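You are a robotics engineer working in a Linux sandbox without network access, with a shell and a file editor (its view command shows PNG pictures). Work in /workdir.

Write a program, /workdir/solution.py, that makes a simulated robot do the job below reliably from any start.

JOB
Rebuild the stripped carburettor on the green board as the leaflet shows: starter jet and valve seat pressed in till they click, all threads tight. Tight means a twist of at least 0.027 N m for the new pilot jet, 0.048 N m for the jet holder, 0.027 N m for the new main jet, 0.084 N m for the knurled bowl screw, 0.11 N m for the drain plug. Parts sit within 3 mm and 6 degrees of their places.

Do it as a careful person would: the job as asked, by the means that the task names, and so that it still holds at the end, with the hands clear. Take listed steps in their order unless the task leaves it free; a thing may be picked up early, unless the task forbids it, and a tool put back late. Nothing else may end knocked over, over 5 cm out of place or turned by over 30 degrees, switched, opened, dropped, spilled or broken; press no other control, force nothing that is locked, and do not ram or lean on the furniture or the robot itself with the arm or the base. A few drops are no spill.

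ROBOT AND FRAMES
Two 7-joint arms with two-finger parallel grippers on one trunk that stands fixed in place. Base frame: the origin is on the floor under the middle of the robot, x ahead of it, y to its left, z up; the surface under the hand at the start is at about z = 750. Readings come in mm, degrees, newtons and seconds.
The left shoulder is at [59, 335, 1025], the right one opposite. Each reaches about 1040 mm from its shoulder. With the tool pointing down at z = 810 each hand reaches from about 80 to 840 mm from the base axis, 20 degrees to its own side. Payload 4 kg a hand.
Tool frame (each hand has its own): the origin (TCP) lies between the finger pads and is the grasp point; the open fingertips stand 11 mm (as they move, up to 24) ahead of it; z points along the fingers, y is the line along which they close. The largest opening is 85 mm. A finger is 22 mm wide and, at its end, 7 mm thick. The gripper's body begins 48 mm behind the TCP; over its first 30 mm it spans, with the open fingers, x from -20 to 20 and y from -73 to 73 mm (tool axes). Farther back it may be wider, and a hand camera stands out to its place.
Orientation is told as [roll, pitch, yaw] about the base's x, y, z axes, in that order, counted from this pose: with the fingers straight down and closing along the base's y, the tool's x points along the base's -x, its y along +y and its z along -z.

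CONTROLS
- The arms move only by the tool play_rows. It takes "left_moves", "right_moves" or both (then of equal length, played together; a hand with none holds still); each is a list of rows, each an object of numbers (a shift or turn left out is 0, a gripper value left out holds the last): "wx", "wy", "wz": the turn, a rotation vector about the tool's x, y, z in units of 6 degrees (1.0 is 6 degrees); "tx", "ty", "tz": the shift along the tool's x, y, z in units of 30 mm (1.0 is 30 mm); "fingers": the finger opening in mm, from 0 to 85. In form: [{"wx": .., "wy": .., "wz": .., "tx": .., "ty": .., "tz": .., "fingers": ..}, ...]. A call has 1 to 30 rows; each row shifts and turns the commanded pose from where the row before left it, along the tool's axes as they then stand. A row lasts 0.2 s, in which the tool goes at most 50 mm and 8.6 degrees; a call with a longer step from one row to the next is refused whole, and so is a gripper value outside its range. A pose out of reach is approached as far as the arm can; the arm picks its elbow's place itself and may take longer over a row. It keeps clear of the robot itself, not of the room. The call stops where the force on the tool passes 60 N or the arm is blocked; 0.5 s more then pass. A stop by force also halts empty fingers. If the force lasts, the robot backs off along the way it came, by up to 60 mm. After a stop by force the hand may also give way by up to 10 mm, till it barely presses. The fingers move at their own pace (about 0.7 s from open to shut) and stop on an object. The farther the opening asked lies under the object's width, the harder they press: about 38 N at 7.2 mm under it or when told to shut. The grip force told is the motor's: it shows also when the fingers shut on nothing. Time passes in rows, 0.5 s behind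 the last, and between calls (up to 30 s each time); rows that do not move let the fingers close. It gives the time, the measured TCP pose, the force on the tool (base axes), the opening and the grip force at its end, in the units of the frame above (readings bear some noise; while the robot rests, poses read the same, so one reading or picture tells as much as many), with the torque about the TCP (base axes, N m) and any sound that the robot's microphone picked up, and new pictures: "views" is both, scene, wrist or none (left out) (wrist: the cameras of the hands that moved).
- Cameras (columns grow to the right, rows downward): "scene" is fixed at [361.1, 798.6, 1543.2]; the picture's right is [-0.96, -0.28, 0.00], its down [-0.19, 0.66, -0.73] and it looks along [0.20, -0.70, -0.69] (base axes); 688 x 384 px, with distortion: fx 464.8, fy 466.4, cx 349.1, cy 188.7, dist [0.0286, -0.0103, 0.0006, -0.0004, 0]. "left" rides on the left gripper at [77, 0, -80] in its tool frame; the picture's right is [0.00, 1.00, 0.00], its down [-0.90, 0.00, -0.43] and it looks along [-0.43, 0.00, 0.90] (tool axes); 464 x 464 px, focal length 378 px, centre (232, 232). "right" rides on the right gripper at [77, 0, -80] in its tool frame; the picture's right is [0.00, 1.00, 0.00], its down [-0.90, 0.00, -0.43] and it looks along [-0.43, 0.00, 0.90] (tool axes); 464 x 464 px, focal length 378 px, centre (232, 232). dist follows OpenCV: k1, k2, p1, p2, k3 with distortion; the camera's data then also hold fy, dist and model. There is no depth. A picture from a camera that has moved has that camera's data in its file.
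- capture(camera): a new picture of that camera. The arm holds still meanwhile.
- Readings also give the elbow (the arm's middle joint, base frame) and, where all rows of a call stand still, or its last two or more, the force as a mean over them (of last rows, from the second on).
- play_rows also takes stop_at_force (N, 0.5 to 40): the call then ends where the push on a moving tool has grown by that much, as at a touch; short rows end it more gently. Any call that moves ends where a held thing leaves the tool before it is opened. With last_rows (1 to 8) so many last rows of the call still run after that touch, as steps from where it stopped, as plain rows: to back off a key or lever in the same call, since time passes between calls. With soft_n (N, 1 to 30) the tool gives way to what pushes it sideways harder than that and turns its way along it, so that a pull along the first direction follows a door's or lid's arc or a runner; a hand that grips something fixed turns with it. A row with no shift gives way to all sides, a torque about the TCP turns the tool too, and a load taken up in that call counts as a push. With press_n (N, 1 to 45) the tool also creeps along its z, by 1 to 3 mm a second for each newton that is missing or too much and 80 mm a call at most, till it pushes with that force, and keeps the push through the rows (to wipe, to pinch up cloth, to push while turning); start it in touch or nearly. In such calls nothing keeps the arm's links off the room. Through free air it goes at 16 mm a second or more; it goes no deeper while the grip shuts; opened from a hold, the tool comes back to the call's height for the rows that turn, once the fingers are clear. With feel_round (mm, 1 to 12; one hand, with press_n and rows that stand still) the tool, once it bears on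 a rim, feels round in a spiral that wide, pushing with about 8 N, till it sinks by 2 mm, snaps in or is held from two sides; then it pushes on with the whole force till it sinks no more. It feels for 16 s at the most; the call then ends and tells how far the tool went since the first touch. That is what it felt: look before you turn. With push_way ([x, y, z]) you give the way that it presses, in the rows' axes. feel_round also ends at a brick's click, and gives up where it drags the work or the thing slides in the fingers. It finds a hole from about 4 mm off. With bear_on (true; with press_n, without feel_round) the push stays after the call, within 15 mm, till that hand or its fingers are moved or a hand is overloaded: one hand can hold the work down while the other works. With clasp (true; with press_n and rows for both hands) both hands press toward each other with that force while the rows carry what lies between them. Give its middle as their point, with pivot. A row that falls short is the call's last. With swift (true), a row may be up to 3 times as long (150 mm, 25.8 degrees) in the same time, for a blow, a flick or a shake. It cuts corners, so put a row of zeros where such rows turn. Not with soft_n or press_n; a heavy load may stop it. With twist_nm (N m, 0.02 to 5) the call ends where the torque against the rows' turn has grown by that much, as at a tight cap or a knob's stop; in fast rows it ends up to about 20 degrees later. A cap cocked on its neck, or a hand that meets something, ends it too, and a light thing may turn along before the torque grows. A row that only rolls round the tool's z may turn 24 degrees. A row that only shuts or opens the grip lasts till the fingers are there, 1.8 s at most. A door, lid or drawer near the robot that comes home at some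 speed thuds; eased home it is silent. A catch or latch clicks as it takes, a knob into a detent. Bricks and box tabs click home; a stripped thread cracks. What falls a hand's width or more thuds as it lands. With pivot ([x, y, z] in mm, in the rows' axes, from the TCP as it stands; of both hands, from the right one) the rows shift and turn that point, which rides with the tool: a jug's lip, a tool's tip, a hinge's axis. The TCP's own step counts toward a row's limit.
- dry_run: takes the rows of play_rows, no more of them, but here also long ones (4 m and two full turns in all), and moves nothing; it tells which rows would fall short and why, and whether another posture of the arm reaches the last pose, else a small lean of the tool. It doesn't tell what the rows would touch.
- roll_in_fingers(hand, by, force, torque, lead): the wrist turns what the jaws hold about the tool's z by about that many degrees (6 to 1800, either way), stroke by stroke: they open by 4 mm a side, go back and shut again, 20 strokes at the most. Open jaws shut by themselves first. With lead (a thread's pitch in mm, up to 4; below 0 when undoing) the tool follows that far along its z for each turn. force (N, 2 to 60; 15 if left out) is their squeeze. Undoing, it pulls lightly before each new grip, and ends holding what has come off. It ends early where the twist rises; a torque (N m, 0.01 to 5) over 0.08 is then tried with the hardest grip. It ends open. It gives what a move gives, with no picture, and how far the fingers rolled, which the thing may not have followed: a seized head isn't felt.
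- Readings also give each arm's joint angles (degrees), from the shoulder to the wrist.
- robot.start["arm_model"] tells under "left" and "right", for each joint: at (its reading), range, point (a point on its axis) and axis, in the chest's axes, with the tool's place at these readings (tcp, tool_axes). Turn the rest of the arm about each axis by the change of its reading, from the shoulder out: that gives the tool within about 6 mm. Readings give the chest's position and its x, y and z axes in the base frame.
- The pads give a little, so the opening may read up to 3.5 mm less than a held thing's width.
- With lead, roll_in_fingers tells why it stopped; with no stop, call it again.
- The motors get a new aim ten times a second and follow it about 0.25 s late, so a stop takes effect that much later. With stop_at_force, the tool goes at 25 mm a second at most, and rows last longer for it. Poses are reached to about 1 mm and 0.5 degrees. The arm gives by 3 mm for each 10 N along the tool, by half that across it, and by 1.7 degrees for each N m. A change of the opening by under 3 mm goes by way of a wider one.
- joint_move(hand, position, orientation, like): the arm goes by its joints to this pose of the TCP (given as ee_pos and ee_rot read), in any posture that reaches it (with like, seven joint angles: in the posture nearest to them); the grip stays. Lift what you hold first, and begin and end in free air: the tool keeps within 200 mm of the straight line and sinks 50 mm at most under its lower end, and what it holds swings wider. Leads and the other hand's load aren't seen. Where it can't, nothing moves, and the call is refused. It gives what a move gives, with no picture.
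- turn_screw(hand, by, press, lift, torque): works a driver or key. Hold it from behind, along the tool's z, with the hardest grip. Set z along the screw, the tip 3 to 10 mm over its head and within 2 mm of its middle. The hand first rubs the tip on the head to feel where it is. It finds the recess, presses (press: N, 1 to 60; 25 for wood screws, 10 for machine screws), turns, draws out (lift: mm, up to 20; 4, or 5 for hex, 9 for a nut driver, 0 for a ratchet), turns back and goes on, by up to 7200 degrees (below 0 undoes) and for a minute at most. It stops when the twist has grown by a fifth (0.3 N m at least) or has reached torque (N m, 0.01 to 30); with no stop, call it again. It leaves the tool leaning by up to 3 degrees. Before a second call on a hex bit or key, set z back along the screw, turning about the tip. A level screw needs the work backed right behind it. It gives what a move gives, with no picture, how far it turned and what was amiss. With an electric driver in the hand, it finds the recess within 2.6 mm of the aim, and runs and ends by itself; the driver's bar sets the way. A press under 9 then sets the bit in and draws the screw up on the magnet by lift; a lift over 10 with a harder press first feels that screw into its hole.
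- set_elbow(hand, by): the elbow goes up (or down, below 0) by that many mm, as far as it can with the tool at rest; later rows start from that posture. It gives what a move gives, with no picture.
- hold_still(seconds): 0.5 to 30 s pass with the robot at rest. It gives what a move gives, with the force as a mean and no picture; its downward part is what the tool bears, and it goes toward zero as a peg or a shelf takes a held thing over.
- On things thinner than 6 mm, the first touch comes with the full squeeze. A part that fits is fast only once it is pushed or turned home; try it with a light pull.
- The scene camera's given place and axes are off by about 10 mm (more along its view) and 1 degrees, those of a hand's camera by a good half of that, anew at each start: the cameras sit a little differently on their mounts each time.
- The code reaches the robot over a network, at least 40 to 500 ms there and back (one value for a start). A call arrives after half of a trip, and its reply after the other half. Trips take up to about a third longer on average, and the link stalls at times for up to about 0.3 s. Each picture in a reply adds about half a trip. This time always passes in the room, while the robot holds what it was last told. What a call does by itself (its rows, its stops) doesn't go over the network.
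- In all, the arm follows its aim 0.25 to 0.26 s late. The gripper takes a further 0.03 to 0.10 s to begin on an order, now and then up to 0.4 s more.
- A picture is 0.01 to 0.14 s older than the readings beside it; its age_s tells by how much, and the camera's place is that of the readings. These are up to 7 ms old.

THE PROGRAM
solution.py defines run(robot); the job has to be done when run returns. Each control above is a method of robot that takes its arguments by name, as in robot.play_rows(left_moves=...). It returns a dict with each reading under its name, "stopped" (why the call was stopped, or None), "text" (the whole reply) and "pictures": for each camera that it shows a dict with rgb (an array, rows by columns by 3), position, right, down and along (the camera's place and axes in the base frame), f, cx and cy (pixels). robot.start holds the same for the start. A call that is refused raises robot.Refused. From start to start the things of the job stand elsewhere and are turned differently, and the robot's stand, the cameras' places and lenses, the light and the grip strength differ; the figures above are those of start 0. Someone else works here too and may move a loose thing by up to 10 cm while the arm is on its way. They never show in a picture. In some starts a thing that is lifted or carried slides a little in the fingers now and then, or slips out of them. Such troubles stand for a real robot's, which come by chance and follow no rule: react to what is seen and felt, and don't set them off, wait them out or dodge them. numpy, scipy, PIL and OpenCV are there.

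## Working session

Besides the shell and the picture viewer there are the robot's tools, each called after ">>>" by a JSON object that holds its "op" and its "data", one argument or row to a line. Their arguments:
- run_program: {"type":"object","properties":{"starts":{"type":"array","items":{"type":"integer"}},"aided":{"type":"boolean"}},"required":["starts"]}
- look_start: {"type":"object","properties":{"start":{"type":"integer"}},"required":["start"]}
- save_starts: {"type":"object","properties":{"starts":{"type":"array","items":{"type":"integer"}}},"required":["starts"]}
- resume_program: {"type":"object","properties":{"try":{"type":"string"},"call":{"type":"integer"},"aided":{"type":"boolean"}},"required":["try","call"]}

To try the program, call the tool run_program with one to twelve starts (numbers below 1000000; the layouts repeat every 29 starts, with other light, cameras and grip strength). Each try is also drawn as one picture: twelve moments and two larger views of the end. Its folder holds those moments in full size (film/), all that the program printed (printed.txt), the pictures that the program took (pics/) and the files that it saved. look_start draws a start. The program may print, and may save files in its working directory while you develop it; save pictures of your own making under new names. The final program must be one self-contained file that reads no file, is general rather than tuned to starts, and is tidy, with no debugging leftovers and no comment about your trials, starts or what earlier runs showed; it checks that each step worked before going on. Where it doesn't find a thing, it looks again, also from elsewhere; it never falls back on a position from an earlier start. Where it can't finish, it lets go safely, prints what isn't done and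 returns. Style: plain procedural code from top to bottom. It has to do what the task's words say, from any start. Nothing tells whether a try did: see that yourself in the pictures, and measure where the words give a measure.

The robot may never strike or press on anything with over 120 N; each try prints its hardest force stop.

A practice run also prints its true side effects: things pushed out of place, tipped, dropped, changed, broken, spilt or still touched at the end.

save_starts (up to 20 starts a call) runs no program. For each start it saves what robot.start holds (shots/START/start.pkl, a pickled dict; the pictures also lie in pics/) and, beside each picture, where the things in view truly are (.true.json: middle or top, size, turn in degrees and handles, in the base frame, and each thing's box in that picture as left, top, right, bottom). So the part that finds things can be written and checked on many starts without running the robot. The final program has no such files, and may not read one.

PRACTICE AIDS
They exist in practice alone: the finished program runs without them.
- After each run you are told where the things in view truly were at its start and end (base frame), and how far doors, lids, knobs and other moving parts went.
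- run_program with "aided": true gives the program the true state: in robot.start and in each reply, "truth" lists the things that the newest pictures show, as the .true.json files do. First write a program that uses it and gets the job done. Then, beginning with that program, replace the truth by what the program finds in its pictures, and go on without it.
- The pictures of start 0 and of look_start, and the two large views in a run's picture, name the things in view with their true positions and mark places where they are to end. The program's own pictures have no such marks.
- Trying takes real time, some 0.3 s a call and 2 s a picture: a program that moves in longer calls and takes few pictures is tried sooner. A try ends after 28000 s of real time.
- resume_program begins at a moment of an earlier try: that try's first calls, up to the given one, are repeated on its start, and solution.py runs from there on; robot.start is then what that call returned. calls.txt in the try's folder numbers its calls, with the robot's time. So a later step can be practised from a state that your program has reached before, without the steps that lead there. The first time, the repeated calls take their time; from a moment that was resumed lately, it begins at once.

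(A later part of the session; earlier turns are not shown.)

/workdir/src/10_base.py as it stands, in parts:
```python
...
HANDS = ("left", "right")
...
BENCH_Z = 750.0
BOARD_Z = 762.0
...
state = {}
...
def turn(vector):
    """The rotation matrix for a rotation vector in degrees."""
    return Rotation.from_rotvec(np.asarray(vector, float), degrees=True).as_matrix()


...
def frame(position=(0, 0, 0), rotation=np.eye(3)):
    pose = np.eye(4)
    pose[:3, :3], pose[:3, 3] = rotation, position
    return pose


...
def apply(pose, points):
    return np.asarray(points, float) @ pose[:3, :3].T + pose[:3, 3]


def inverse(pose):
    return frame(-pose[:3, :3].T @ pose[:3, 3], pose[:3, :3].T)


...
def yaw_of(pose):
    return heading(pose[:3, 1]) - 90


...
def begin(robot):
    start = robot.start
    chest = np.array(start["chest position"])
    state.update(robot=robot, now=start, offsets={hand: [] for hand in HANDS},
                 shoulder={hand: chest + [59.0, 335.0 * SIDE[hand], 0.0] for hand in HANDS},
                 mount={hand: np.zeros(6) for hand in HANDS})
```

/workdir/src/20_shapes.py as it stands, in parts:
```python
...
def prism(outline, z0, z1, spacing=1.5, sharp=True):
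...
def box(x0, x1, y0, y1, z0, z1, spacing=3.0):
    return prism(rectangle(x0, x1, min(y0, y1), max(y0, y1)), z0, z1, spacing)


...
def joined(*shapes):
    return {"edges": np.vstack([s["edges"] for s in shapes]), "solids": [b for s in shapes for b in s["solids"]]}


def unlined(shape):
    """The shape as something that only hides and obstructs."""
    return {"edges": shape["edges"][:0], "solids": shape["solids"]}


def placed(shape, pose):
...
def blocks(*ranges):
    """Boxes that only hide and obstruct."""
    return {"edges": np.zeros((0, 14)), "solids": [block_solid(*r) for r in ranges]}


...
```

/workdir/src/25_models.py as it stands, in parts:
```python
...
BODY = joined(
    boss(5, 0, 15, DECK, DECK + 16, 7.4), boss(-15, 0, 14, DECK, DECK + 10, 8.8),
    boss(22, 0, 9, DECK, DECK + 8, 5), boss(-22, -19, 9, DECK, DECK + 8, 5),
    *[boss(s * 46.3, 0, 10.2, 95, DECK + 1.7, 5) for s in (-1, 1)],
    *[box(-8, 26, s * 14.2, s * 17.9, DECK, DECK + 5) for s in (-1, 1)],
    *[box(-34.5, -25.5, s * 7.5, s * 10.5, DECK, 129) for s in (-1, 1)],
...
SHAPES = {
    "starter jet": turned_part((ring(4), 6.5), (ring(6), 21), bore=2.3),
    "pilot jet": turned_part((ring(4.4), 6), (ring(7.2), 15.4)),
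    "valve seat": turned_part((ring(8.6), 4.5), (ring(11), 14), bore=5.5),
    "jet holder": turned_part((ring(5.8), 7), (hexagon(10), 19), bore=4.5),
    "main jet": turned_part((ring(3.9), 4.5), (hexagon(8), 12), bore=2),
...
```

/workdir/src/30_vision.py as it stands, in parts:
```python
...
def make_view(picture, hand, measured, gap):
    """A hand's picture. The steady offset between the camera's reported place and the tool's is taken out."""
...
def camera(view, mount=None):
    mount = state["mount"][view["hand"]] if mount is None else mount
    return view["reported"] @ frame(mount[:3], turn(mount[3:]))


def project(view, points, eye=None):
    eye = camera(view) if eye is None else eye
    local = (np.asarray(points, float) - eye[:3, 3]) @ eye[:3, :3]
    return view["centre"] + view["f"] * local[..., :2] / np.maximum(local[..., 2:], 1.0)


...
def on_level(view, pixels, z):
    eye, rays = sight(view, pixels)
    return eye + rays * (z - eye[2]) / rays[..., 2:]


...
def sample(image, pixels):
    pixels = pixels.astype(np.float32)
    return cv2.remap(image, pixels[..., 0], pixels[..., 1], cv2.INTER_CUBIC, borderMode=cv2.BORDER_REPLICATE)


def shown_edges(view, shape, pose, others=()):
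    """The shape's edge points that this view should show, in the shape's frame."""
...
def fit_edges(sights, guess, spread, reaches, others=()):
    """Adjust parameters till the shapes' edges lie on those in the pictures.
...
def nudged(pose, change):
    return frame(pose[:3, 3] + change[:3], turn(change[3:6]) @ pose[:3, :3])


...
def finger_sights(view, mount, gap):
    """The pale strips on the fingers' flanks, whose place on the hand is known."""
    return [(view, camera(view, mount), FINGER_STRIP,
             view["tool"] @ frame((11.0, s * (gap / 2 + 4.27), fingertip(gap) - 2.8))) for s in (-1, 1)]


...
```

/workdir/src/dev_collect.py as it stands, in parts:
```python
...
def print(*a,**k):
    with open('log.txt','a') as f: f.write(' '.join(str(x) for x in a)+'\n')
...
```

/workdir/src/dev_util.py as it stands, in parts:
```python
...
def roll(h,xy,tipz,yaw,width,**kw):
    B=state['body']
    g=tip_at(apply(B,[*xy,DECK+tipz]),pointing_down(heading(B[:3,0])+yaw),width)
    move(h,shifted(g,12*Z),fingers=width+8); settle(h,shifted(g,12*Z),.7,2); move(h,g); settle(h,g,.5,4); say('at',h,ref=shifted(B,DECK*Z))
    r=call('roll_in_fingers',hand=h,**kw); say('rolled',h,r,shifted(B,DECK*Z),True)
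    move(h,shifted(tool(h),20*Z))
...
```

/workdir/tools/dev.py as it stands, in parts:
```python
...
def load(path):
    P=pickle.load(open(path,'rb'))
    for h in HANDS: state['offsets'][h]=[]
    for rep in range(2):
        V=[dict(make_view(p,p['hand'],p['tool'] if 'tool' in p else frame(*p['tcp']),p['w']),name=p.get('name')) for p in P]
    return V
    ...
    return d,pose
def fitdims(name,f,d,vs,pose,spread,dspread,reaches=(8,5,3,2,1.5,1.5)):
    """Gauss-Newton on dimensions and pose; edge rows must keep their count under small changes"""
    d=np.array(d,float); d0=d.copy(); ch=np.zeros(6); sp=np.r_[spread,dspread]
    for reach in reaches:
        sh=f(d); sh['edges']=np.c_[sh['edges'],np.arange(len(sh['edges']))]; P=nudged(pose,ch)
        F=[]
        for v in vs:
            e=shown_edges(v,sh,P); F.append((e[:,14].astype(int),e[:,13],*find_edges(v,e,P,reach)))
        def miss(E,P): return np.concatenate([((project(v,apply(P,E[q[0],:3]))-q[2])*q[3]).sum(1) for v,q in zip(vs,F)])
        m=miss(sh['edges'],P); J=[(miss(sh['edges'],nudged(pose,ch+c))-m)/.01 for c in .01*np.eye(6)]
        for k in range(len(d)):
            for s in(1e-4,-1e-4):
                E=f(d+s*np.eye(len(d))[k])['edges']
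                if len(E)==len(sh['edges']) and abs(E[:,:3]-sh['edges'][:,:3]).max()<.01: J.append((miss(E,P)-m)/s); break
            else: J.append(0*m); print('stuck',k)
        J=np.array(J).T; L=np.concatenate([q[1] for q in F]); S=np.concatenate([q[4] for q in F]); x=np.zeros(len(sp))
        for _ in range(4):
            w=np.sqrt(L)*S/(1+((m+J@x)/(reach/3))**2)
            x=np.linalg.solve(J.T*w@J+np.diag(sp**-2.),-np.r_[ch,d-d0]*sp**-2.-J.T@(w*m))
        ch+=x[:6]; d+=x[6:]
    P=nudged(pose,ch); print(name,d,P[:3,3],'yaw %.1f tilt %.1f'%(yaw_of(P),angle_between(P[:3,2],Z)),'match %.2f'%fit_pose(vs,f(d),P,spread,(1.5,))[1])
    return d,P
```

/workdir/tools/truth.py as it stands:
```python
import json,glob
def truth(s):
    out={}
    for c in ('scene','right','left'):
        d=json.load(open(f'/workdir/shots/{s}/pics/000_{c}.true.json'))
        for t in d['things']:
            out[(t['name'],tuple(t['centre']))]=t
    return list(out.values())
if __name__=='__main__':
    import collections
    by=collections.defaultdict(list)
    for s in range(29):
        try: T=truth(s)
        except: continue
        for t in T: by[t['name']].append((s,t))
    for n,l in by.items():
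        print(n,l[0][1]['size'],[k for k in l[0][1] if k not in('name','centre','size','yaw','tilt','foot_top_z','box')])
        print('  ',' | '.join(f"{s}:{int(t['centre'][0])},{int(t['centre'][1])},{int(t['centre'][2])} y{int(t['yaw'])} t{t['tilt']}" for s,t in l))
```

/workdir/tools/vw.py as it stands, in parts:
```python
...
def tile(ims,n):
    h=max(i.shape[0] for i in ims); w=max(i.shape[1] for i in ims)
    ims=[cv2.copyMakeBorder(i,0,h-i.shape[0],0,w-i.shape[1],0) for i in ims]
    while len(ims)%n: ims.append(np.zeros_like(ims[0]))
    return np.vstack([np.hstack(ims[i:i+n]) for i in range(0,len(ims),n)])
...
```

```bash
cd /workdir && cat > tools/data.py <<'E'
exec(open('/workdir/tools/dev.py').read())
NAMES={'stripped carburettor body':'body','twin float':'twin float','jet baffle':'jet baffle','washed float bowl':'float bowl','new pilot jet':'pilot jet','starter jet':'starter jet','float valve seat':'valve seat','jet holder':'jet holder','new main jet':'main jet','drain plug':'drain plug','float needle':'float needle','bowl gasket':'gasket','copper washer':'copper washer','intake collar':'intake collar'}
def path(layout):
    s=203 if layout==0 else 29+layout
    return sorted(glob.glob(f'/workdir/runs/02[2-4]_start{s}'))[-1]
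def data(layout):
    d=pickle.load(open(path(layout)+'/data.pkl','rb'))
    class R: start=d['start']
    begin(R); state['mount']=d['mount']
    for p in d['pics']: p['rgb']=cv2.imdecode(p['png'],1)
    for p in d['pics']: make_view(dict(p,rgb=p['rgb'][:2,:2]),p['hand'],p['tool'],p['w'])
    V=[dict(make_view(p,p['hand'],p['tool'],p['w']),name=p['name']) for p in d['pics']]
    T={NAMES.get(k,k):t for k,t in d['truth'].items()}
    b=T['green job board']; B=frame([*b['centre'][:2],762],turn((b['yaw']+90)*Z))
    return V,T,B
E
cat > /tmp/a.py <<'E'
exec(open('/workdir/tools/data.py').read())
other={}
for l in range(29):
    d=pickle.load(open(path(l)+'/data.pkl','rb')); T={NAMES.get(k,k):t for k,t in d['truth'].items()}
    b=T['green job board']; B=frame([*b['centre'][:2],762],turn((b['yaw']+90)*Z))
    out=[n+' MISSING' for n in NAMES.values() if n not in T]
    out+=['%s T%d %s'%(n,t['tilt'],apply(inverse(B),t['centre']).round()) for n,t in T.items() if n in NAMES.values() and t['tilt'] and 'collar' not in n and 'bowl' not in n and 'twin' not in n]
    if out: print(l,out)
    for n,t in T.items():
        if n not in NAMES.values() and 'knurl' not in n and 'board' not in n: other.setdefault(n,[]).append((l,apply(inverse(B),t['centre']).round(),t.get('size'),t.get('yaw'),t.get('tilt'),t.get('foot_top_z')))
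for n,v in other.items(): print(n,len(v),v[0],v[-1][:2])
E
python3 /tmp/a.py; for s in 51 52 53 54 55 56 57 203 38; do echo "== $s: $(grep -v '^end\|^board\|^mount\|^off.* [45]\.[0-9]* None' runs/024_start$s/log.txt | cut -c1-130 | tr '\n' ';')"; done
```

```text
== 51: parked [-19.4, 14.7, 16.1, 96.3, -4.2, 69.6, 95.3] [-25.5, 14.4, 7.9, 96.7, -2.0, 68.9, 92.8] 7.5;
== 52: parked [-21.2, 14.1, 14.2, 97.3, -3.8, 68.9, 95.1] [-38.0, 15.0, -7.5, 96.0, 1.9, 69.1, 89.3] 7.6;
== 53: parked [-33.5, 14.7, -2.1, 96.3, 0.7, 69.0, 90.3] [-2.2, 16.0, 38.4, 97.5, -10.5, 70.2, 101.9] 11.9;
== 54: parked [-54.8, 17.1, -29.8, 95.9, 8.7, 69.3, 81.8] [-29.3, 14.1, 2.9, 96.9, -0.7, 68.8, 91.5] 8.1;
== 55: parked [-32.2, 15.0, -0.1, 96.2, -0.3, 69.0, 90.9] [-29.8, 14.5, 2.9, 96.5, -1.0, 69.2, 92.0] 7.3;
== 56: parked [-72.7, 24.5, -58.1, 94.9, 21.4, 72.7, 69.3] [-34.2, 14.7, -2.7, 96.3, 0.7, 69.2, 90.5] 8.0;
== 57: parked [-26.3, 14.4, 7.2, 96.7, -2.0, 68.8, 92.9] [-60.4, 18.6, -38.1, 95.6, 12.2, 69.8, 78.4] 7.6;
== 203: parked [-23.8, 14.6, 10.3, 96.3, -2.8, 69.5, 93.5] [-49.2, 16.2, -22.5, 95.7, 6.5, 69.5, 84.1] 8.0;
== 38: parked [-20.6, 14.2, 14.0, 97.1, -3.4, 69.0, 94.5] [-33.8, 14.6, -2.4, 96.5, 0.7, 68.9, 90.3] 13.3;Traceback (most recent call last):
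  File "/tmp/a.py", line 5, in <module>
    b=T['green job board']; B=frame([*b['centre'][:2],762],turn((b['yaw']+90)*Z))
      ~^^^^^^^^^^^^^^^^^^^
KeyError: 'green job board'
```

```bash
cd /workdir && sed -i "s/b=T\['green job board'\]; B=frame(\[\*b\['centre'\]\[:2\],762\],turn((b\['yaw'\]+90)\*Z))/B=true_board(T)/" tools/data.py /tmp/a.py && cat >> tools/data.py <<'E'
def true_board(T):
    b=T['gasket']; R=turn((b['yaw']+90)*Z); return frame(np.r_[b['centre'][:2],762]-R@[65,-140,0],R)
E
python3 /tmp/a.py
```

```text
9 ['pilot jet T90 [-143.  296.   -8.]', 'main jet T180 [-156. -113.   -6.]']
13 ['pilot jet T90 [ 34. 314.  -8.]']
14 ['float needle T21 [-129.   31.   -4.]']
18 ['jet holder T90 [ 82. 346.  -7.]']
19 ['pilot jet T90 [-54. 309.  -8.]']
21 ['valve seat T90 [-145.  203.   -7.]']
24 ['valve seat T90 [-146.   90.   -7.]']
28 ['valve seat T90 [ 57. 321.  -7.]']
carburettor leaflet 28 (0, array([240., 370., 121.]), [420.0, 193.0, 265.0], -90.0, 0, [750.0, 1015.0]) (28, array([234., 381., 121.]))
fuel tap lever 22 (0, array([160., -57.,  -3.]), None, None, None, None) (28, array([169., -48.,  -3.]))
emery stick 26 (0, array([ 304., -230.,   -9.]), [137.0, 35.0, 6.0], 8.0, 0, [750.0, 756.0]) (28, array([ 319., -216.,   -9.]))
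brake shoe 19 (0, array([ 242., -114.,    0.]), [107.0, 64.0, 25.0], 162.0, 0, [750.0, 775.0]) (28, array([ 253., -102.,    0.]))
fuel tap 23 (0, array([184., -24.,   1.]), [88.0, 36.0, 24.0], -96.0, 12, [748.0, 778.0]) (28, array([192., -15.,   1.]))
small sprocket 6 (5, array([238., -15.,  -9.]), [51.0, 52.0, 6.0], -90.0, 0, [750.0, 756.0]) (26, array([238., -15.,  -9.]))
worn brake shoe 3 (12, array([ 385., -270.,    0.]), [104.0, 62.0, 25.0], 38.0, 0, [750.0, 775.0]) (28, array([ 401., -253.,    0.]))
green wire 4 (15, array([371., 621.,  66.]), None, None, None, None) (28, array([356., 637.,  66.]))
gas lighter 2 (15, array([ 209., -778.,  122.]), [106.0, 28.0, 13.0], -86.0, 2, [876.0, 892.0]) (23, array([ 209., -778.,  122.]))
scooter crankcase 1 (17, array([ 220., -713.,   69.]), [586.0, 318.0, 162.0], -90.0, 0, [750.0, 912.0]) (17, array([ 220., -713.,   69.]))
steel brake shoe 1 (18, array([440., 267.,  39.]), [107.0, 64.0, 25.0], 45.0, 3, [787.0, 816.0]) (18, array([440., 267.,  39.]))
alloy clutch plate 2 (22, array([238., -15., -11.]), [92.0, 92.0, 2.0], -44.0, 0, [750.0, 752.0]) (23, array([238., -15., -11.]))
clutch pressure plate 2 (23, array([ 400., -288.,    5.]), [102.0, 102.0, 25.0], -80.0, 12, [741.0, 793.0]) (28, array([ 417., -271.,    5.]))
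choke lever 1 (23, array([301.,   7.,   3.]), None, None, None, None) (23, array([301.,   7.,   3.]))
worn clutch plate 1 (23, array([326.,  56., -11.]), [92.0, 92.0, 2.0], -21.0, 0, [750.0, 752.0]) (23, array([326.,  56., -11.]))
```

```bash
cd /workdir && cat >> tools/data.py <<'E'
def ortho(view,B,xr,yr,z,s=2,grid=20):
    ys=np.arange(yr[1],yr[0],-1/s); xs=np.arange(xr[1],xr[0],-1/s)
    P=np.stack(np.broadcast_arrays(xs[:,None],ys[None,:],z),-1).astype(float)
    im=(np.clip(sample(view['rgb'],project(view,apply(B,P))),0,1)[...,::-1]*255).astype(np.uint8).copy()
    if grid:
        ov=im.copy()
        for x in range(int(np.ceil(xr[0]/grid))*grid,int(xr[1]),grid):
            v=int(round((xr[1]-x)*s)); cv2.line(ov,(0,v),(im.shape[1],v),(0,255,255),1); cv2.putText(im,str(x),(2,v-2),0,.35,(0,0,255))
        for y in range(int(np.ceil(yr[0]/grid))*grid,int(yr[1]),grid):
            u=int(round((yr[1]-y)*s)); cv2.line(ov,(u,0),(u,im.shape[0]),(0,255,255),1); cv2.putText(im,str(y),(u+2,12),0,.35,(0,0,255))
        im=cv2.addWeighted(im,.8,ov,.2,0)
    return im
E
cat > /tmp/a.py <<'E'
exec(open('/workdir/tools/data.py').read())
V,T,B=data(15); S=[v for v in V if v['name']=='survey']
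ims=[ortho(S[i],B,(-130,130),(70,310),10,2.3) for i in (2,5)]+[ortho(S[i],B,(-130,130),(-320,-80),9,2.3) for i in (10,13)]
cv2.imwrite('v/a.png',tile(ims,2))
E
python3 /tmp/a.py
```

```text
(no output)
```

View /workdir/v/a.png

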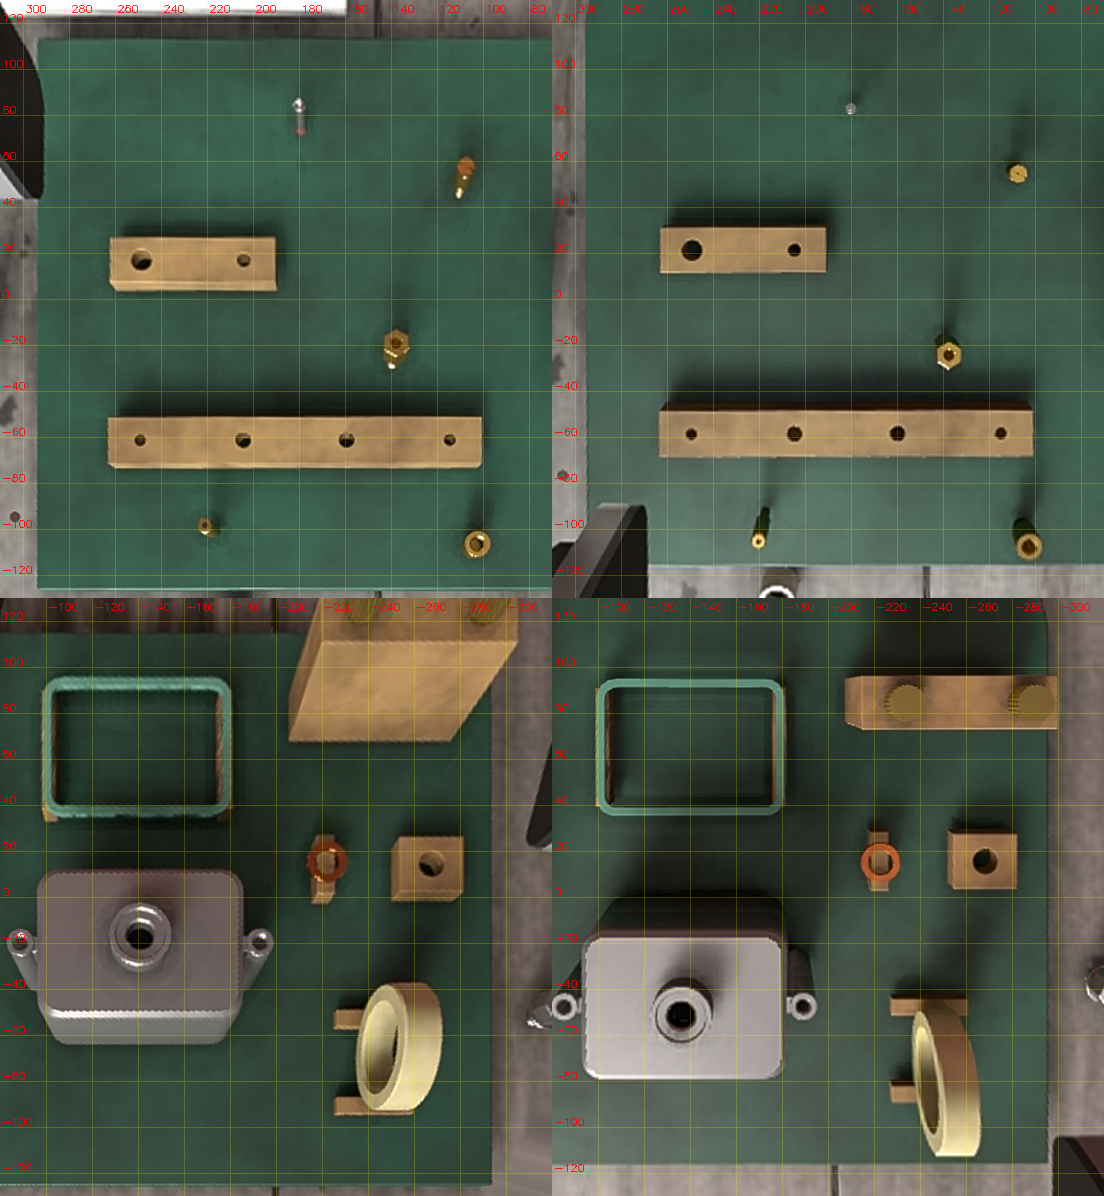

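```bash
cd /workdir && cat > /tmp/a.py <<'E'
exec(open('/workdir/tools/data.py').read())
for l in (15,1,8):
    V,T,B=data(l); S=[v for v in V if v['name']=='survey']
    f=lambda d: box(d[0],d[1],d[2],d[3],0,d[4],2.3)
    for n,d in (('long',[-70.1,-50.2,100.1,262.2,6.1]),('short',[10.1,30.2,190.1,262.2,6.1]),('screw',[74.1,96.2,-281.1,-209.2,48.1]),('plug',[3.1,27.2,-282.1,-252.2,8.1]),('wash',[2.1,28.2,-226.1,-218.2,9.1]),('c1',[-55.1,-48.2,-261.1,-228.2,6.1]),('c2',[-90.1,-83.2,-261.1,-228.2,6.1]),('g1',[36.1,94.2,-104.1,-99.2,9.1]),('g2',[36.1,94.2,-181.1,-176.2,9.1])):
        fitdims(n,f,d,S,B,[.01]*6,[3]*5,(5,3,2,1.5,1.5))
    fitdims('board',lambda d:box(d[0],d[1],d[2],d[3],d[4],0,9),[-125.1,125.2,-300.1,300.2,-12.1],S,B,[.01,.01,1,.01,.01,.01],[3]*5,(5,3,2,1.5))
E
python3 /tmp/a.py | sed 's/\[ *[0-9.]* *[-0-9.]* *762. *\]//; s/yaw.*tilt 0.0//'
```

```text
Traceback (most recent call last):
  File "/tmp/a.py", line 6, in <module>
    fitdims(n,f,d,S,B,[.01]*6,[3]*5,(5,3,2,1.5,1.5))
    ~~~~~~~^^^^^^^^^^^^^^^^^^^^^^^^^^^^^^^^^^^^^^^^^
  File "<string>", line 49, in fitdims
  File "/workdir/src/30_vision.py", line 74, in find_edges
    profile = sample(view["smooth"], pixels[:, None] + offsets[:, None] * normals[:, None])
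  File "/workdir/src/30_vision.py", line 52, in sample
    return cv2.remap(image, pixels[..., 0], pixels[..., 1], cv2.INTER_CUBIC, borderMode=cv2.BORDER_REPLICATE)
           ~~~~~~~~~^^^^^^^^^^^^^^^^^^^^^^^^^^^^^^^^^^^^^^^^^^^^^^^^^^^^^^^^^^^^^^^^^^^^^^^^^^^^^^^^^^^^^^^^^
cv2.error: OpenCV(4.12.0) /io/opencv/modules/imgproc/src/imgwarp.cpp:1703: error: (-215:Assertion failed) !_map1.empty() in function 'remap'
```

```bash
cd /workdir && python3 - <<'E'
s=open('tools/dev.py').read()
s=s.replace("def fitdims(name,f,d,vs,pose,spread,dspread,reaches=(8,5,3,2,1.5,1.5)):\n","def fitdims(name,f,d,vs,pose,spread,dspread,reaches=(8,5,3,2,1.5,1.5)):\n    vs=[v for v in vs if len(shown_edges(v,f(np.array(d,float)),pose))>12]\n")
open('tools/dev.py','w').write(s)
E
python3 /tmp/a.py 2>&1| sed 's/\[ *[0-9.]* *[-0-9.]* *762. *\]//; s/yaw.*tilt 0.0//'
```

```text
long [-70.42 -49.66 101.25 263.58   6.46]   match 0.68
short [ 10.54  30.19 191.46 263.62   5.48]   match 0.64
screw [  75.41   95.42 -280.51 -207.85   47.38]   match 0.74
plug [   2.78   27.14 -281.66 -253.61    7.84]   match 0.74
wash [   2.27   28.07 -225.53 -218.13    8.39]   match 0.65
c1 [ -55.16  -48.31 -261.16 -227.75    1.88]   match 0.50
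c2 [ -93.64  -85.81 -261.56 -228.09    3.23]   match 0.54
g1 [  38.57   91.31 -103.04  -98.51   11.26]   match 0.57
g2 [  38.36   93.18 -180.9  -175.45    9.46]   match 0.59
board [-124.14  124.27 -299.31  299.48  -10.29] [690.   -90.   760.62]  match 0.71
long [-70.28 -49.42 100.67 263.97   8.38]   match 0.77
short [  9.99  30.41 191.06 263.99   6.45]   match 0.74
screw [  74.96   94.82 -281.39 -208.3    48.56]   match 0.68
plug [   2.94   27.07 -282.48 -254.38    8.9 ]   match 0.76
wash [   2.26   27.74 -226.35 -218.32    9.11]   match 0.64
c1 [ -54.72  -46.93 -262.11 -228.24    4.76]   match 0.50
c2 [ -93.26  -85.43 -262.06 -228.33    4.88]   match 0.49
g1 [  38.86   93.97 -103.64  -99.08   10.19]   match 0.54
g2 [  38.95   94.02 -181.98 -175.86    8.9 ]   match 0.68
board [-123.54  124.22 -300.01  299.75  -10.28] [590.   -40.   761.83]  match 0.64
long [-70.62 -50.12 101.27 263.34   6.83] [640.   -40.   761.99]  match 0.72
short [  9.81  29.77 191.01 262.78   4.66]   match 0.64
screw [  75.65   96.01 -280.54 -208.39   44.98]   match 0.60
plug [   3.02   27.27 -281.39 -253.82    6.13]   match 0.59
wash [   1.33   26.81 -225.45 -218.03    8.69]   match 0.56
c1 [ -54.87  -47.55 -260.92 -228.86    2.06]   match 0.46
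c2 [ -92.29  -86.65 -261.35 -228.28    4.09]   match 0.36
g1 [  37.88   91.68 -104.28  -98.55    9.41]   match 0.59
g2 [  37.51   95.23 -181.16 -175.37    9.75]   match 0.65
board [-126.38  126.26 -300.23  300.45   -3.69] [640.   -40.   757.75]  match 0.65
```

```bash
cd /workdir && cat >> src/25_models.py <<'E'

# The board's frame lies in the middle of its top, x away from the robot.
SLAB = box(-125, 125, -300, 300, -12, 0, 6)
RACKS = joined(
    box(-70.3, -49.7, 101, 263.5, 0, 7, 4), box(10, 30.2, 191.2, 263.5, 0, 6, 4), box(75.2, 95.2, -281, -208.2, 0, 48, 4),
    box(3, 27, -281.8, -254, 0, 8, 4), box(2, 28, -226, -218, 0, 9, 4),
    blocks((-55, -47, -261, -228, 0, 4), (-93, -85, -261, -228, 0, 4), (38, 93, -104, -98.5, 0, 9), (38, 93, -181.5, -175.5, 0, 9)))
BOARD = joined(SLAB, RACKS)
SURROUNDINGS = joined(
    blocks((-174, 600, -1200, 1200, -60, -12), (142, 600, -420, 160, -12, 35), (55, 400, -1000, -425, -12, 150)),
    unlined(placed(prism(np.array([(140, -12), (340, -12), (340, 262)]), -590, -150, 500), frame(rotation=turn(90 * X)))))
RACKED = {
    "gasket": frame((65, -140, 9), turn(90 * Z)), "copper washer": frame((15, -222, 9)),
    "first screw": frame((85, -222, 2)), "second screw": frame((85, -267, 2)),
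    "intake collar": frame((-69, -245, 25), turn(90 * X))}
E
cat > src/50_search.py <<'E'


# ---------------------------------------------------------------- finding the board and the things on it

def green(rgb):
    red, strength, blue = np.moveaxis(rgb + 0.015, -1, 0)
    return (strength > 1.15 * red) & (strength > 0.98 * blue)


def board_from_colour(views):
    """The place where a rectangle of the board's size covers the most green."""
    points = []
    for view in views:
        pixels = np.argwhere(ndimage.binary_opening(green(view["rgb"]), iterations=2))[::3, ::-1]
        points.append(on_level(view, pixels, BOARD_Z))
    points, best = np.vstack(points), (0, None)
    for yaw in np.arange(-20, 20.1, 1.0):
        local = points @ turn(yaw * Z)
        covered, xs, ys = np.histogram2d(local[:, 0], local[:, 1], [np.arange(100, 1100, 4), np.arange(-800, 800, 4)])
        share = cv2.blur((covered > 0).astype(np.float32), (149, 61)) + cv2.blur((covered > 0).astype(np.float32), (153, 65))
        i, j = np.unravel_index(share.argmax(), share.shape)
        if share[i, j] > best[0]:
            best = share[i, j], frame(turn(yaw * Z) @ [xs[i] + 2, ys[j] + 2, BOARD_Z], turn(yaw * Z))
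    return best[1]


def fit_board(views, board):
    """The board's pose and, along with it, finer values for how both cameras sit on their mounts."""
    def sights(values):
        pose, mounts = nudged(board, np.r_[values[:2], 0, 0, 0, values[2]]), dict(zip(HANDS, values[3:].reshape(2, 6)))
        return ([(view, camera(view, mounts[view["hand"]]), BOARD, pose) for view in views]
                + [s for view in state["finger views"] for s in finger_sights(view, mounts[view["hand"]], view["gap"])])

    guess = np.r_[0, 0, 0, state["mount"]["left"], state["mount"]["right"]]
    values, match = fit_edges(sights, guess, [5, 5, 2] + ([0.3] * 3 + [0.15] * 3) * 2, (9, 5, 3, 2, 1.5))
    state["mount"] = dict(zip(HANDS, values[3:].reshape(2, 6)))
    return nudged(board, np.r_[values[:2], 0, 0, 0, values[2]]), match
E
cat > /tmp/a.py <<'E'
exec(open('/workdir/tools/data.py').read())
for l in range(0,29,2):
    V,T,B=data(l); S=[v for v in V if v['name']=='survey']
    state['finger views']=[V[i+k] for i,v in enumerate(V) if v['name']=='cal' for k in(-1,0)]
    t0=time.time(); b=board_from_colour(S); e=inverse(B)@b
    m0={h:state['mount'][h].copy() for h in HANDS}
    b2,m=fit_board(S,b); e2=inverse(B)@b2
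    print(l,e[:2,3].round(1),'%.1f'%yaw_of(e),e2[:2,3],'%.2f'%yaw_of(e2),'m %.2f'%m,*[(state['mount'][h]-m0[h]) for h in HANDS],'%.1fs'%(time.time()-t0))
E
python3 /tmp/a.py
```

```text
0 [0.8 0.3] 1.0 [0.1 0.1] -0.03 m 0.49 [ 0.28  0.51 -1.22  0.12 -0.16  0.02] [-0.13  0.02 -0.38  0.03  0.02 -0.09] 2.4s
2 [2. 0.] 0.0 [-0.45 -0.28] 0.03 m 0.60 [ 0.02 -0.16 -0.05 -0.07 -0.    0.03] [ 0.24 -0.48 -0.29 -0.22 -0.11  0.06] 2.3s
4 [-2.  0.] 0.0 [-0.32  0.09] -0.02 m 0.63 [ 0.15 -0.36 -0.05 -0.16 -0.06  0.09] [ 0.21 -0.19 -0.22 -0.16 -0.12 -0.  ] 2.1s
6 [2. 0.] 0.0 [-0.02  0.04] -0.01 m 0.66 [-0.11 -0.46 -0.02 -0.26  0.1  -0.03] [-0.13 -0.4   0.3  -0.2   0.05 -0.06] 2.3s
8 [ 2. -2.] 0.0 [-0.24  0.07] 0.03 m 0.63 [-0.   -0.37  0.27 -0.18 -0.03 -0.09] [-0.09 -0.72  0.15 -0.38  0.06  0.04] 1.9s
10 [-2. -2.] 0.0 [-0.35  0.05] -0.01 m 0.55 [ 0.21  0.45 -1.03  0.06 -0.1   0.08] [ 0.   -0.4  -0.41 -0.12  0.    0.07] 2.2s
12 [-0.1 -1.7] 1.0 [0.01 0.13] 0.03 m 0.55 [-0.49 -0.16 -0.28 -0.01  0.24 -0.17] [-0.15 -0.38 -0.18 -0.19  0.04 -0.17] 2.1s
14 [ 2. -2.] 0.0 [-0.33  0.23] 0.00 m 0.66 [ 0.14 -0.41  0.24 -0.17 -0.07 -0.01] [-0.08 -0.42 -0.32 -0.25  0.03 -0.05] 2.3s
16 [2. 0.] 0.0 [-0.43 -0.09] -0.00 m 0.57 [-0.05 -0.28 -0.3  -0.11  0.01 -0.08] [-0.19 -0.26  0.11 -0.13  0.09 -0.02] 3.0s
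18 [-3.  1.] 0.0 [-0.48 -0.82] 0.15 m 0.57 [ 0.44 -0.34 -0.19 -0.15 -0.19  0.07] [ 0.14 -0.45 -0.03 -0.21 -0.06  0.06] 2.1s
20 [ 2. -2.] 0.0 [-0.12 -0.52] 0.00 m 0.57 [-0.05 -0.25 -0.2  -0.12  0.02 -0.04] [-0.15 -0.2  -0.49 -0.13  0.07 -0.04] 2.5s
22 [-2.  0.] 0.0 [-0.04  0.15] 0.00 m 0.58 [ 0.12 -0.17 -0.05 -0.08 -0.05  0.02] [-0.07 -0.53  0.49 -0.27  0.05 -0.  ] 2.4s
24 [-1.8 -1.4] -1.0 [ 0.09 -0.02] -0.02 m 0.70 [-0.09 -0.59  0.63 -0.26  0.03 -0.03] [ 0.18 -0.39  0.03 -0.26 -0.11 -0.04] 2.2s
26 [-2. -2.] 0.0 [-0.21 -0.23] -0.01 m 0.61 [ 0.04 -0.46 -0.55 -0.18  0.02  0.08] [ 0.24 -0.39  0.04 -0.24 -0.13  0.05] 2.5s
28 [-2.7 -0.3] 1.0 [-1.07 -0.06] 0.49 m 0.55 [ 0.16  0.65 -1.25  0.15 -0.08  0.07] [ 0.1   0.44 -1.32 -0.04 -0.03  0.1 ] 2.2s
```

```bash
cd /workdir && cat >> src/50_search.py <<'E'


def outline_mask(view, solids, grow=0):
    """The pixels that the solids cover."""
    mask, eye = np.zeros(view["rgb"].shape[:2], np.uint8), camera(view)
    for solid in solids:
        if ((solid["corners"] - eye[:3, 3]) @ eye[:3, 2]).min() > 5:
            corners = np.round(8 * project(view, solid["corners"], eye)).astype(np.int32)
            cv2.fillConvexPoly(mask, cv2.convexHull(corners), 1, shift=3)
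    return cv2.dilate(mask, np.ones((2 * grow + 1,) * 2, np.uint8)) > 0


def on_board(points, margin=0.0):
    local = apply(inverse(state["board"]), points)
    return (abs(local[..., :2]) <= np.array([125, 300]) - margin).all(-1)


def grounded(points):
    """The points, put down on the board or on the bench beside it."""
    points = np.array(points, float)
    points[..., 2] = np.where(on_board(points), BOARD_Z, BENCH_Z)
    return points


def ground_grid(step):
    xs, ys = np.meshgrid(np.arange(-172, 150, step), np.arange(-430, 450, step), indexing="ij")
    return grounded(apply(state["board"], np.stack([xs, ys, 0 * xs], -1)))


def gathered(views, images, points, solids=()):
    """What each view's image shows at the points; NaN where it is hidden or outside."""
    layers = []
    for view, image in zip(views, images):
        image = np.where(outline_mask(view, view["gripper"], 6) | outline_mask(view, solids, 2), np.nan, image)
        pixels = project(view, points).astype(np.float32)
        layers.append(cv2.remap(image.astype(np.float32), pixels, None, cv2.INTER_LINEAR, borderValue=np.nan))
    return np.array(layers)


def standing_out(view):
    """How much each pixel differs from its surroundings."""
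    around = cv2.medianBlur(np.uint8(255 * view["smooth"]), 31) / 255
    difference = view["smooth"] - around
    hue = difference - difference.mean(2, keepdims=True)
    return abs(difference.mean(2)) + 3 * np.linalg.norm(hue, axis=2)
E
cat > /tmp/a.py <<'E'
exec(open('/workdir/tools/data.py').read())
import warnings; warnings.simplefilter('ignore')
ims=[]
for l in (19,21,9):
    V,T,B=data(l); S=[v for v in V if v['name']=='survey']
    state['finger views']=[V[i+k] for i,v in enumerate(V) if v['name']=='cal' for k in(-1,0)]
    state['board'],m=fit_board(S,board_from_colour(S))
    G=ground_grid(1.5); sal=[np.minimum(standing_out(v),.25) for v in S]
    racks=placed(RACKS,state['board'])['solids']
    g=gathered(S,[green(v['rgb']) for v in S],G+6*Z)
    free=np.nanmax(g,0)
    out=[free]
    for h in (4,11):
        a=gathered(S,sal,G+h*Z,racks); out.append(np.nanmean(np.sqrt(a),0)**2*4)
    im=np.vstack([np.nan_to_num(o)[::-1,::-1] for o in out]); ims.append((np.clip(im,0,1)*255).astype(np.uint8))
cv2.imwrite('v/a.png',np.hstack(ims))
E
python3 /tmp/a.py
```

```text
(no output)
```

View /workdir/v/a.png

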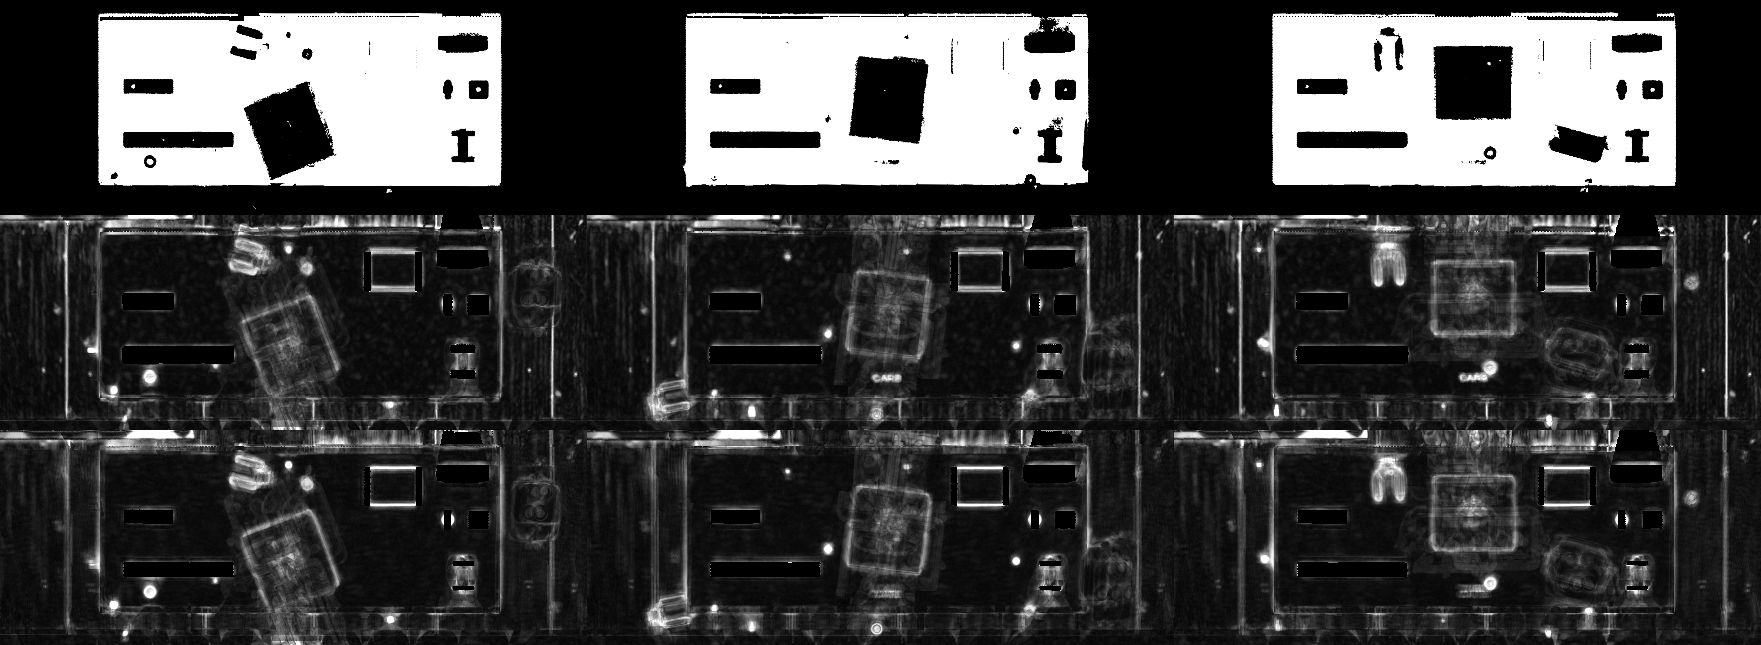

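```bash
cd /workdir && cat >> tools/data.py <<'E'
def calibrated(l):
    V,T,B=data(l); S=[v for v in V if v['name']=='survey']
    state['finger views']=[V[i+k] for i,v in enumerate(V) if v['name']=='cal' for k in(-1,0)]
    f=f'/tmp/cal{l}.pkl'
    if not os.path.exists(f): pickle.dump((fit_board(S,board_from_colour(S))[0],state['mount']),open(f,'wb'))
    state['board'],state['mount']=pickle.load(open(f,'rb'))
    return V,S,T
def middle(name):
    c=np.vstack([s['corners'] for s in (BODY if name=='body' else SHAPES[name])['solids']]); return (c.min(0)+c.max(0))/2
SMALL=['starter jet','pilot jet','valve seat','jet holder','main jet','float needle','jet baffle','drain plug']
E
cat >> src/50_search.py <<'E'


def peaks(views, heights, size, solids):
    """Places where the views agree that something of about this size stands out at one of the heights, best first."""
    grid = ground_grid(1.5)
    for view in views:
        if "standing out" not in view:
            view["standing out"] = np.sqrt(np.minimum(standing_out(view), 0.25))
    maps = []
    for height in heights:
        layers = gathered(views, [view["standing out"] for view in views], grid + height * Z, solids)
        count = np.isfinite(layers).sum(0)
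        agreed = ((np.nansum(layers, 0) + 0.05) / (count + 0.5)) ** 2
        agreed = cv2.GaussianBlur(agreed.astype(np.float32), (0, 0), size / 1.5 / 5)
        sides = [np.roll(agreed, np.round(size / 1.5 * np.array([np.cos(a), np.sin(a)])).astype(int), (0, 1))
                 for a in np.arange(12) * np.pi / 6]
        maps.append(agreed - np.max([np.minimum(a, b) for a, b in zip(sides, sides[6:])], 0))
    score, level = np.max(maps, 0), np.argmax(maps, 0)
    tops = np.argwhere((score == ndimage.maximum_filter(score, int(size))) & (score > 0.01))
    return [(grid[i, j] + heights[level[i, j]] * Z, score[i, j]) for i, j in sorted(tops, key=lambda top: -score[tuple(top)])]
E
cat > /tmp/a.py <<'E'
exec(open('/workdir/tools/data.py').read())
for l in range(29):
    V,S,T=calibrated(l); t0=time.time()
    b=T['body']; Bp=frame([*b['centre'][:2],762],turn(b['yaw']*Z))@frame((3.5,0,0))
    sol=placed(RACKS,state['board'])['solids']+placed(BODY,Bp)['solids']
    def rank(P,n,r):
        d=[np.linalg.norm(p[:2]-T[n]['centre'][:2]) for p,s in P]; k=[i for i,x in enumerate(d) if x<r]
        return '%d(%.0f,%.0f)'%(k[0],P[k[0]][1]*1000,d[k[0]]) if k else 'X'
    out=[rank(peaks(S,(8,14,20),40,sol),'twin float',25),rank(peaks(S,(34,40,46),18,sol),'float bowl',18)]
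    for n in('twin float','float bowl'):
        t=T[n]; sol+=placed(SHAPES[n],frame(t['centre'],turn(t['yaw']*Z))@frame(-middle(n)))['solids']
    for n,p in RACKED.items(): sol+=placed(SHAPES['bowl screw' if 'screw' in n else n],state['board']@p)['solids']
    P=peaks(S,(4,8,12),10,sol)
    print(l,*out,'|',*[rank(P,n,9) for n in SMALL],'%.1fs'%(time.time()-t0))
E
python3 /tmp/a.py
```

```text
0 4(86,17) 2(123,1) | 4(156,1) 2(171,3) 0(178,2) 1(175,3) 3(160,3) 9(134,2) 5(149,7) 12(121,7) 2.1s
1 1(111,17) 4(115,8) | 5(154,1) 2(168,0) 9(126,1) 4(161,2) 0(181,1) 42(65,2) 3(161,8) 12(112,6) 1.9s
2 1(105,17) 7(97,7) | 4(152,0) 12(116,1) 3(166,2) 1(175,3) 0(182,1) 9(140,1) 5(150,6) 6(145,7) 1.9s
3 3(104,11) 1(125,0) | 4(160,1) 8(147,0) 1(175,2) 6(152,3) 0(186,0) 28(75,0) 3(164,8) 2(165,6) 2.0s
4 X 0(134,1) | 4(155,2) 1(179,1) 0(181,3) 3(173,2) 10(119,0) 8(131,2) 6(145,7) 11(117,6) 2.2s
5 1(106,17) 2(131,1) | 8(139,2) 2(171,0) 5(161,4) 3(164,3) 1(176,1) 32(74,0) 4(163,6) 10(130,7) 2.0s
6 1(120,15) 2(121,6) | 5(146,1) 0(179,1) 1(177,2) 2(173,2) 7(133,2) 17(93,1) 3(150,7) 14(98,6) 2.1s
7 0(132,16) 1(124,0) | 3(170,1) 4(151,1) 7(142,2) 2(172,2) 1(182,1) 67(58,1) 5(146,9) 11(117,6) 2.1s
8 1(99,18) 0(133,1) | 4(158,1) 6(139,1) 1(179,3) 2(175,2) 3(174,1) 9(127,1) 5(151,8) 15(100,7) 2.1s
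9 2(112,16) 1(139,0) | 2(150,1) 8(131,4) 0(169,7) 1(158,2) 13(123,3) 19(98,1) 3(148,7) 22(92,7) 2.2s
10 2(108,14) 0(140,1) | 3(164,1) 0(165,1) 4(162,3) 2(165,3) 1(165,1) 9(131,1) 6(153,8) 14(98,7) 2.3s
11 3(99,21) 1(139,1) | 3(169,2) 5(163,1) 1(176,3) 6(152,1) 2(173,2) 9(132,0) 4(163,9) 19(97,9) 2.1s
12 1(114,18) 0(138,1) | 2(168,0) 9(129,5) 4(153,4) 3(164,2) 0(175,2) 8(130,1) 16(97,8) 18(94,5) 2.3s
13 8(67,25) 1(122,1) | 12(120,1) 2(171,5) 1(174,3) 3(152,4) 0(181,2) 8(131,1) 5(142,8) 6(141,6) 2.3s
14 4(87,18) 2(132,0) | 7(155,1) 2(178,0) 3(178,2) 4(167,3) 1(181,2) 52(64,2) 5(164,8) 6(163,7) 2.2s
15 1(110,11) 2(137,1) | 2(164,1) 1(174,1) 3(161,3) 4(154,3) 0(179,3) 9(123,1) 14(109,8) 59(59,7) 2.0s
16 4(88,24) 5(109,6) | 5(161,1) 9(142,1) 3(166,4) 1(170,2) 0(178,1) 15(104,1) 8(142,7) 4(161,6) 2.1s
17 2(107,18) 0(127,0) | 2(166,1) 4(154,0) 1(177,3) 0(178,2) 3(154,1) 7(139,1) 5(147,7) 9(137,6) 2.0s
18 4(84,18) 2(128,1) | 8(123,1) 3(169,2) 0(176,2) 4(158,9) 1(175,1) 17(96,2) 2(174,7) 7(130,7) 2.0s
19 2(99,15) 1(130,1) | 8(132,1) 3(153,5) 2(162,2) 7(134,0) 0(179,1) 4(150,1) 1(167,6) 6(136,5) 2.0s
20 1(100,20) 3(113,8) | 3(163,1) 1(170,2) 7(133,2) 2(163,3) 0(176,1) 6(137,1) 11(107,5) 8(133,6) 2.0s
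21 1(117,17) 5(109,8) | 4(154,1) 3(160,1) 9(140,4) 2(169,4) 0(188,1) 8(142,0) 13(99,5) 6(144,7) 2.0s
22 2(108,16) 0(132,0) | 3(162,1) 2(168,1) 0(183,2) 1(170,3) 6(144,2) 7(136,0) 11(111,5) 4(153,6) 2.1s
23 2(97,10) X | 4(166,1) 10(120,1) 2(181,3) 3(175,2) 1(185,2) 26(76,1) 7(130,7) 13(109,8) 2.0s
24 2(112,18) 0(143,1) | 8(124,2) 0(179,1) 3(154,3) 1(178,2) 2(175,1) 7(125,1) 4(153,6) 14(102,6) 2.0s
25 10(63,22) 2(127,1) | 3(165,1) 0(180,1) 2(176,2) 12(116,4) 1(180,1) 7(131,0) 6(138,8) 29(84,3) 2.1s
26 2(94,16) 0(142,1) | 1(174,1) 6(157,2) 0(181,3) 5(167,3) 2(174,2) 49(64,1) 4(168,8) 31(76,7) 2.1s
27 2(87,16) 3(119,0) | 3(166,1) 4(160,2) 2(168,2) 7(139,2) 0(180,1) 24(83,1) 6(149,2) 5(152,7) 2.1s
28 2(106,14) X | 2(163,1) 1(175,1) 3(159,4) 6(150,3) 0(189,0) 17(86,0) 4(158,8) 11(122,5) 2.0s
```

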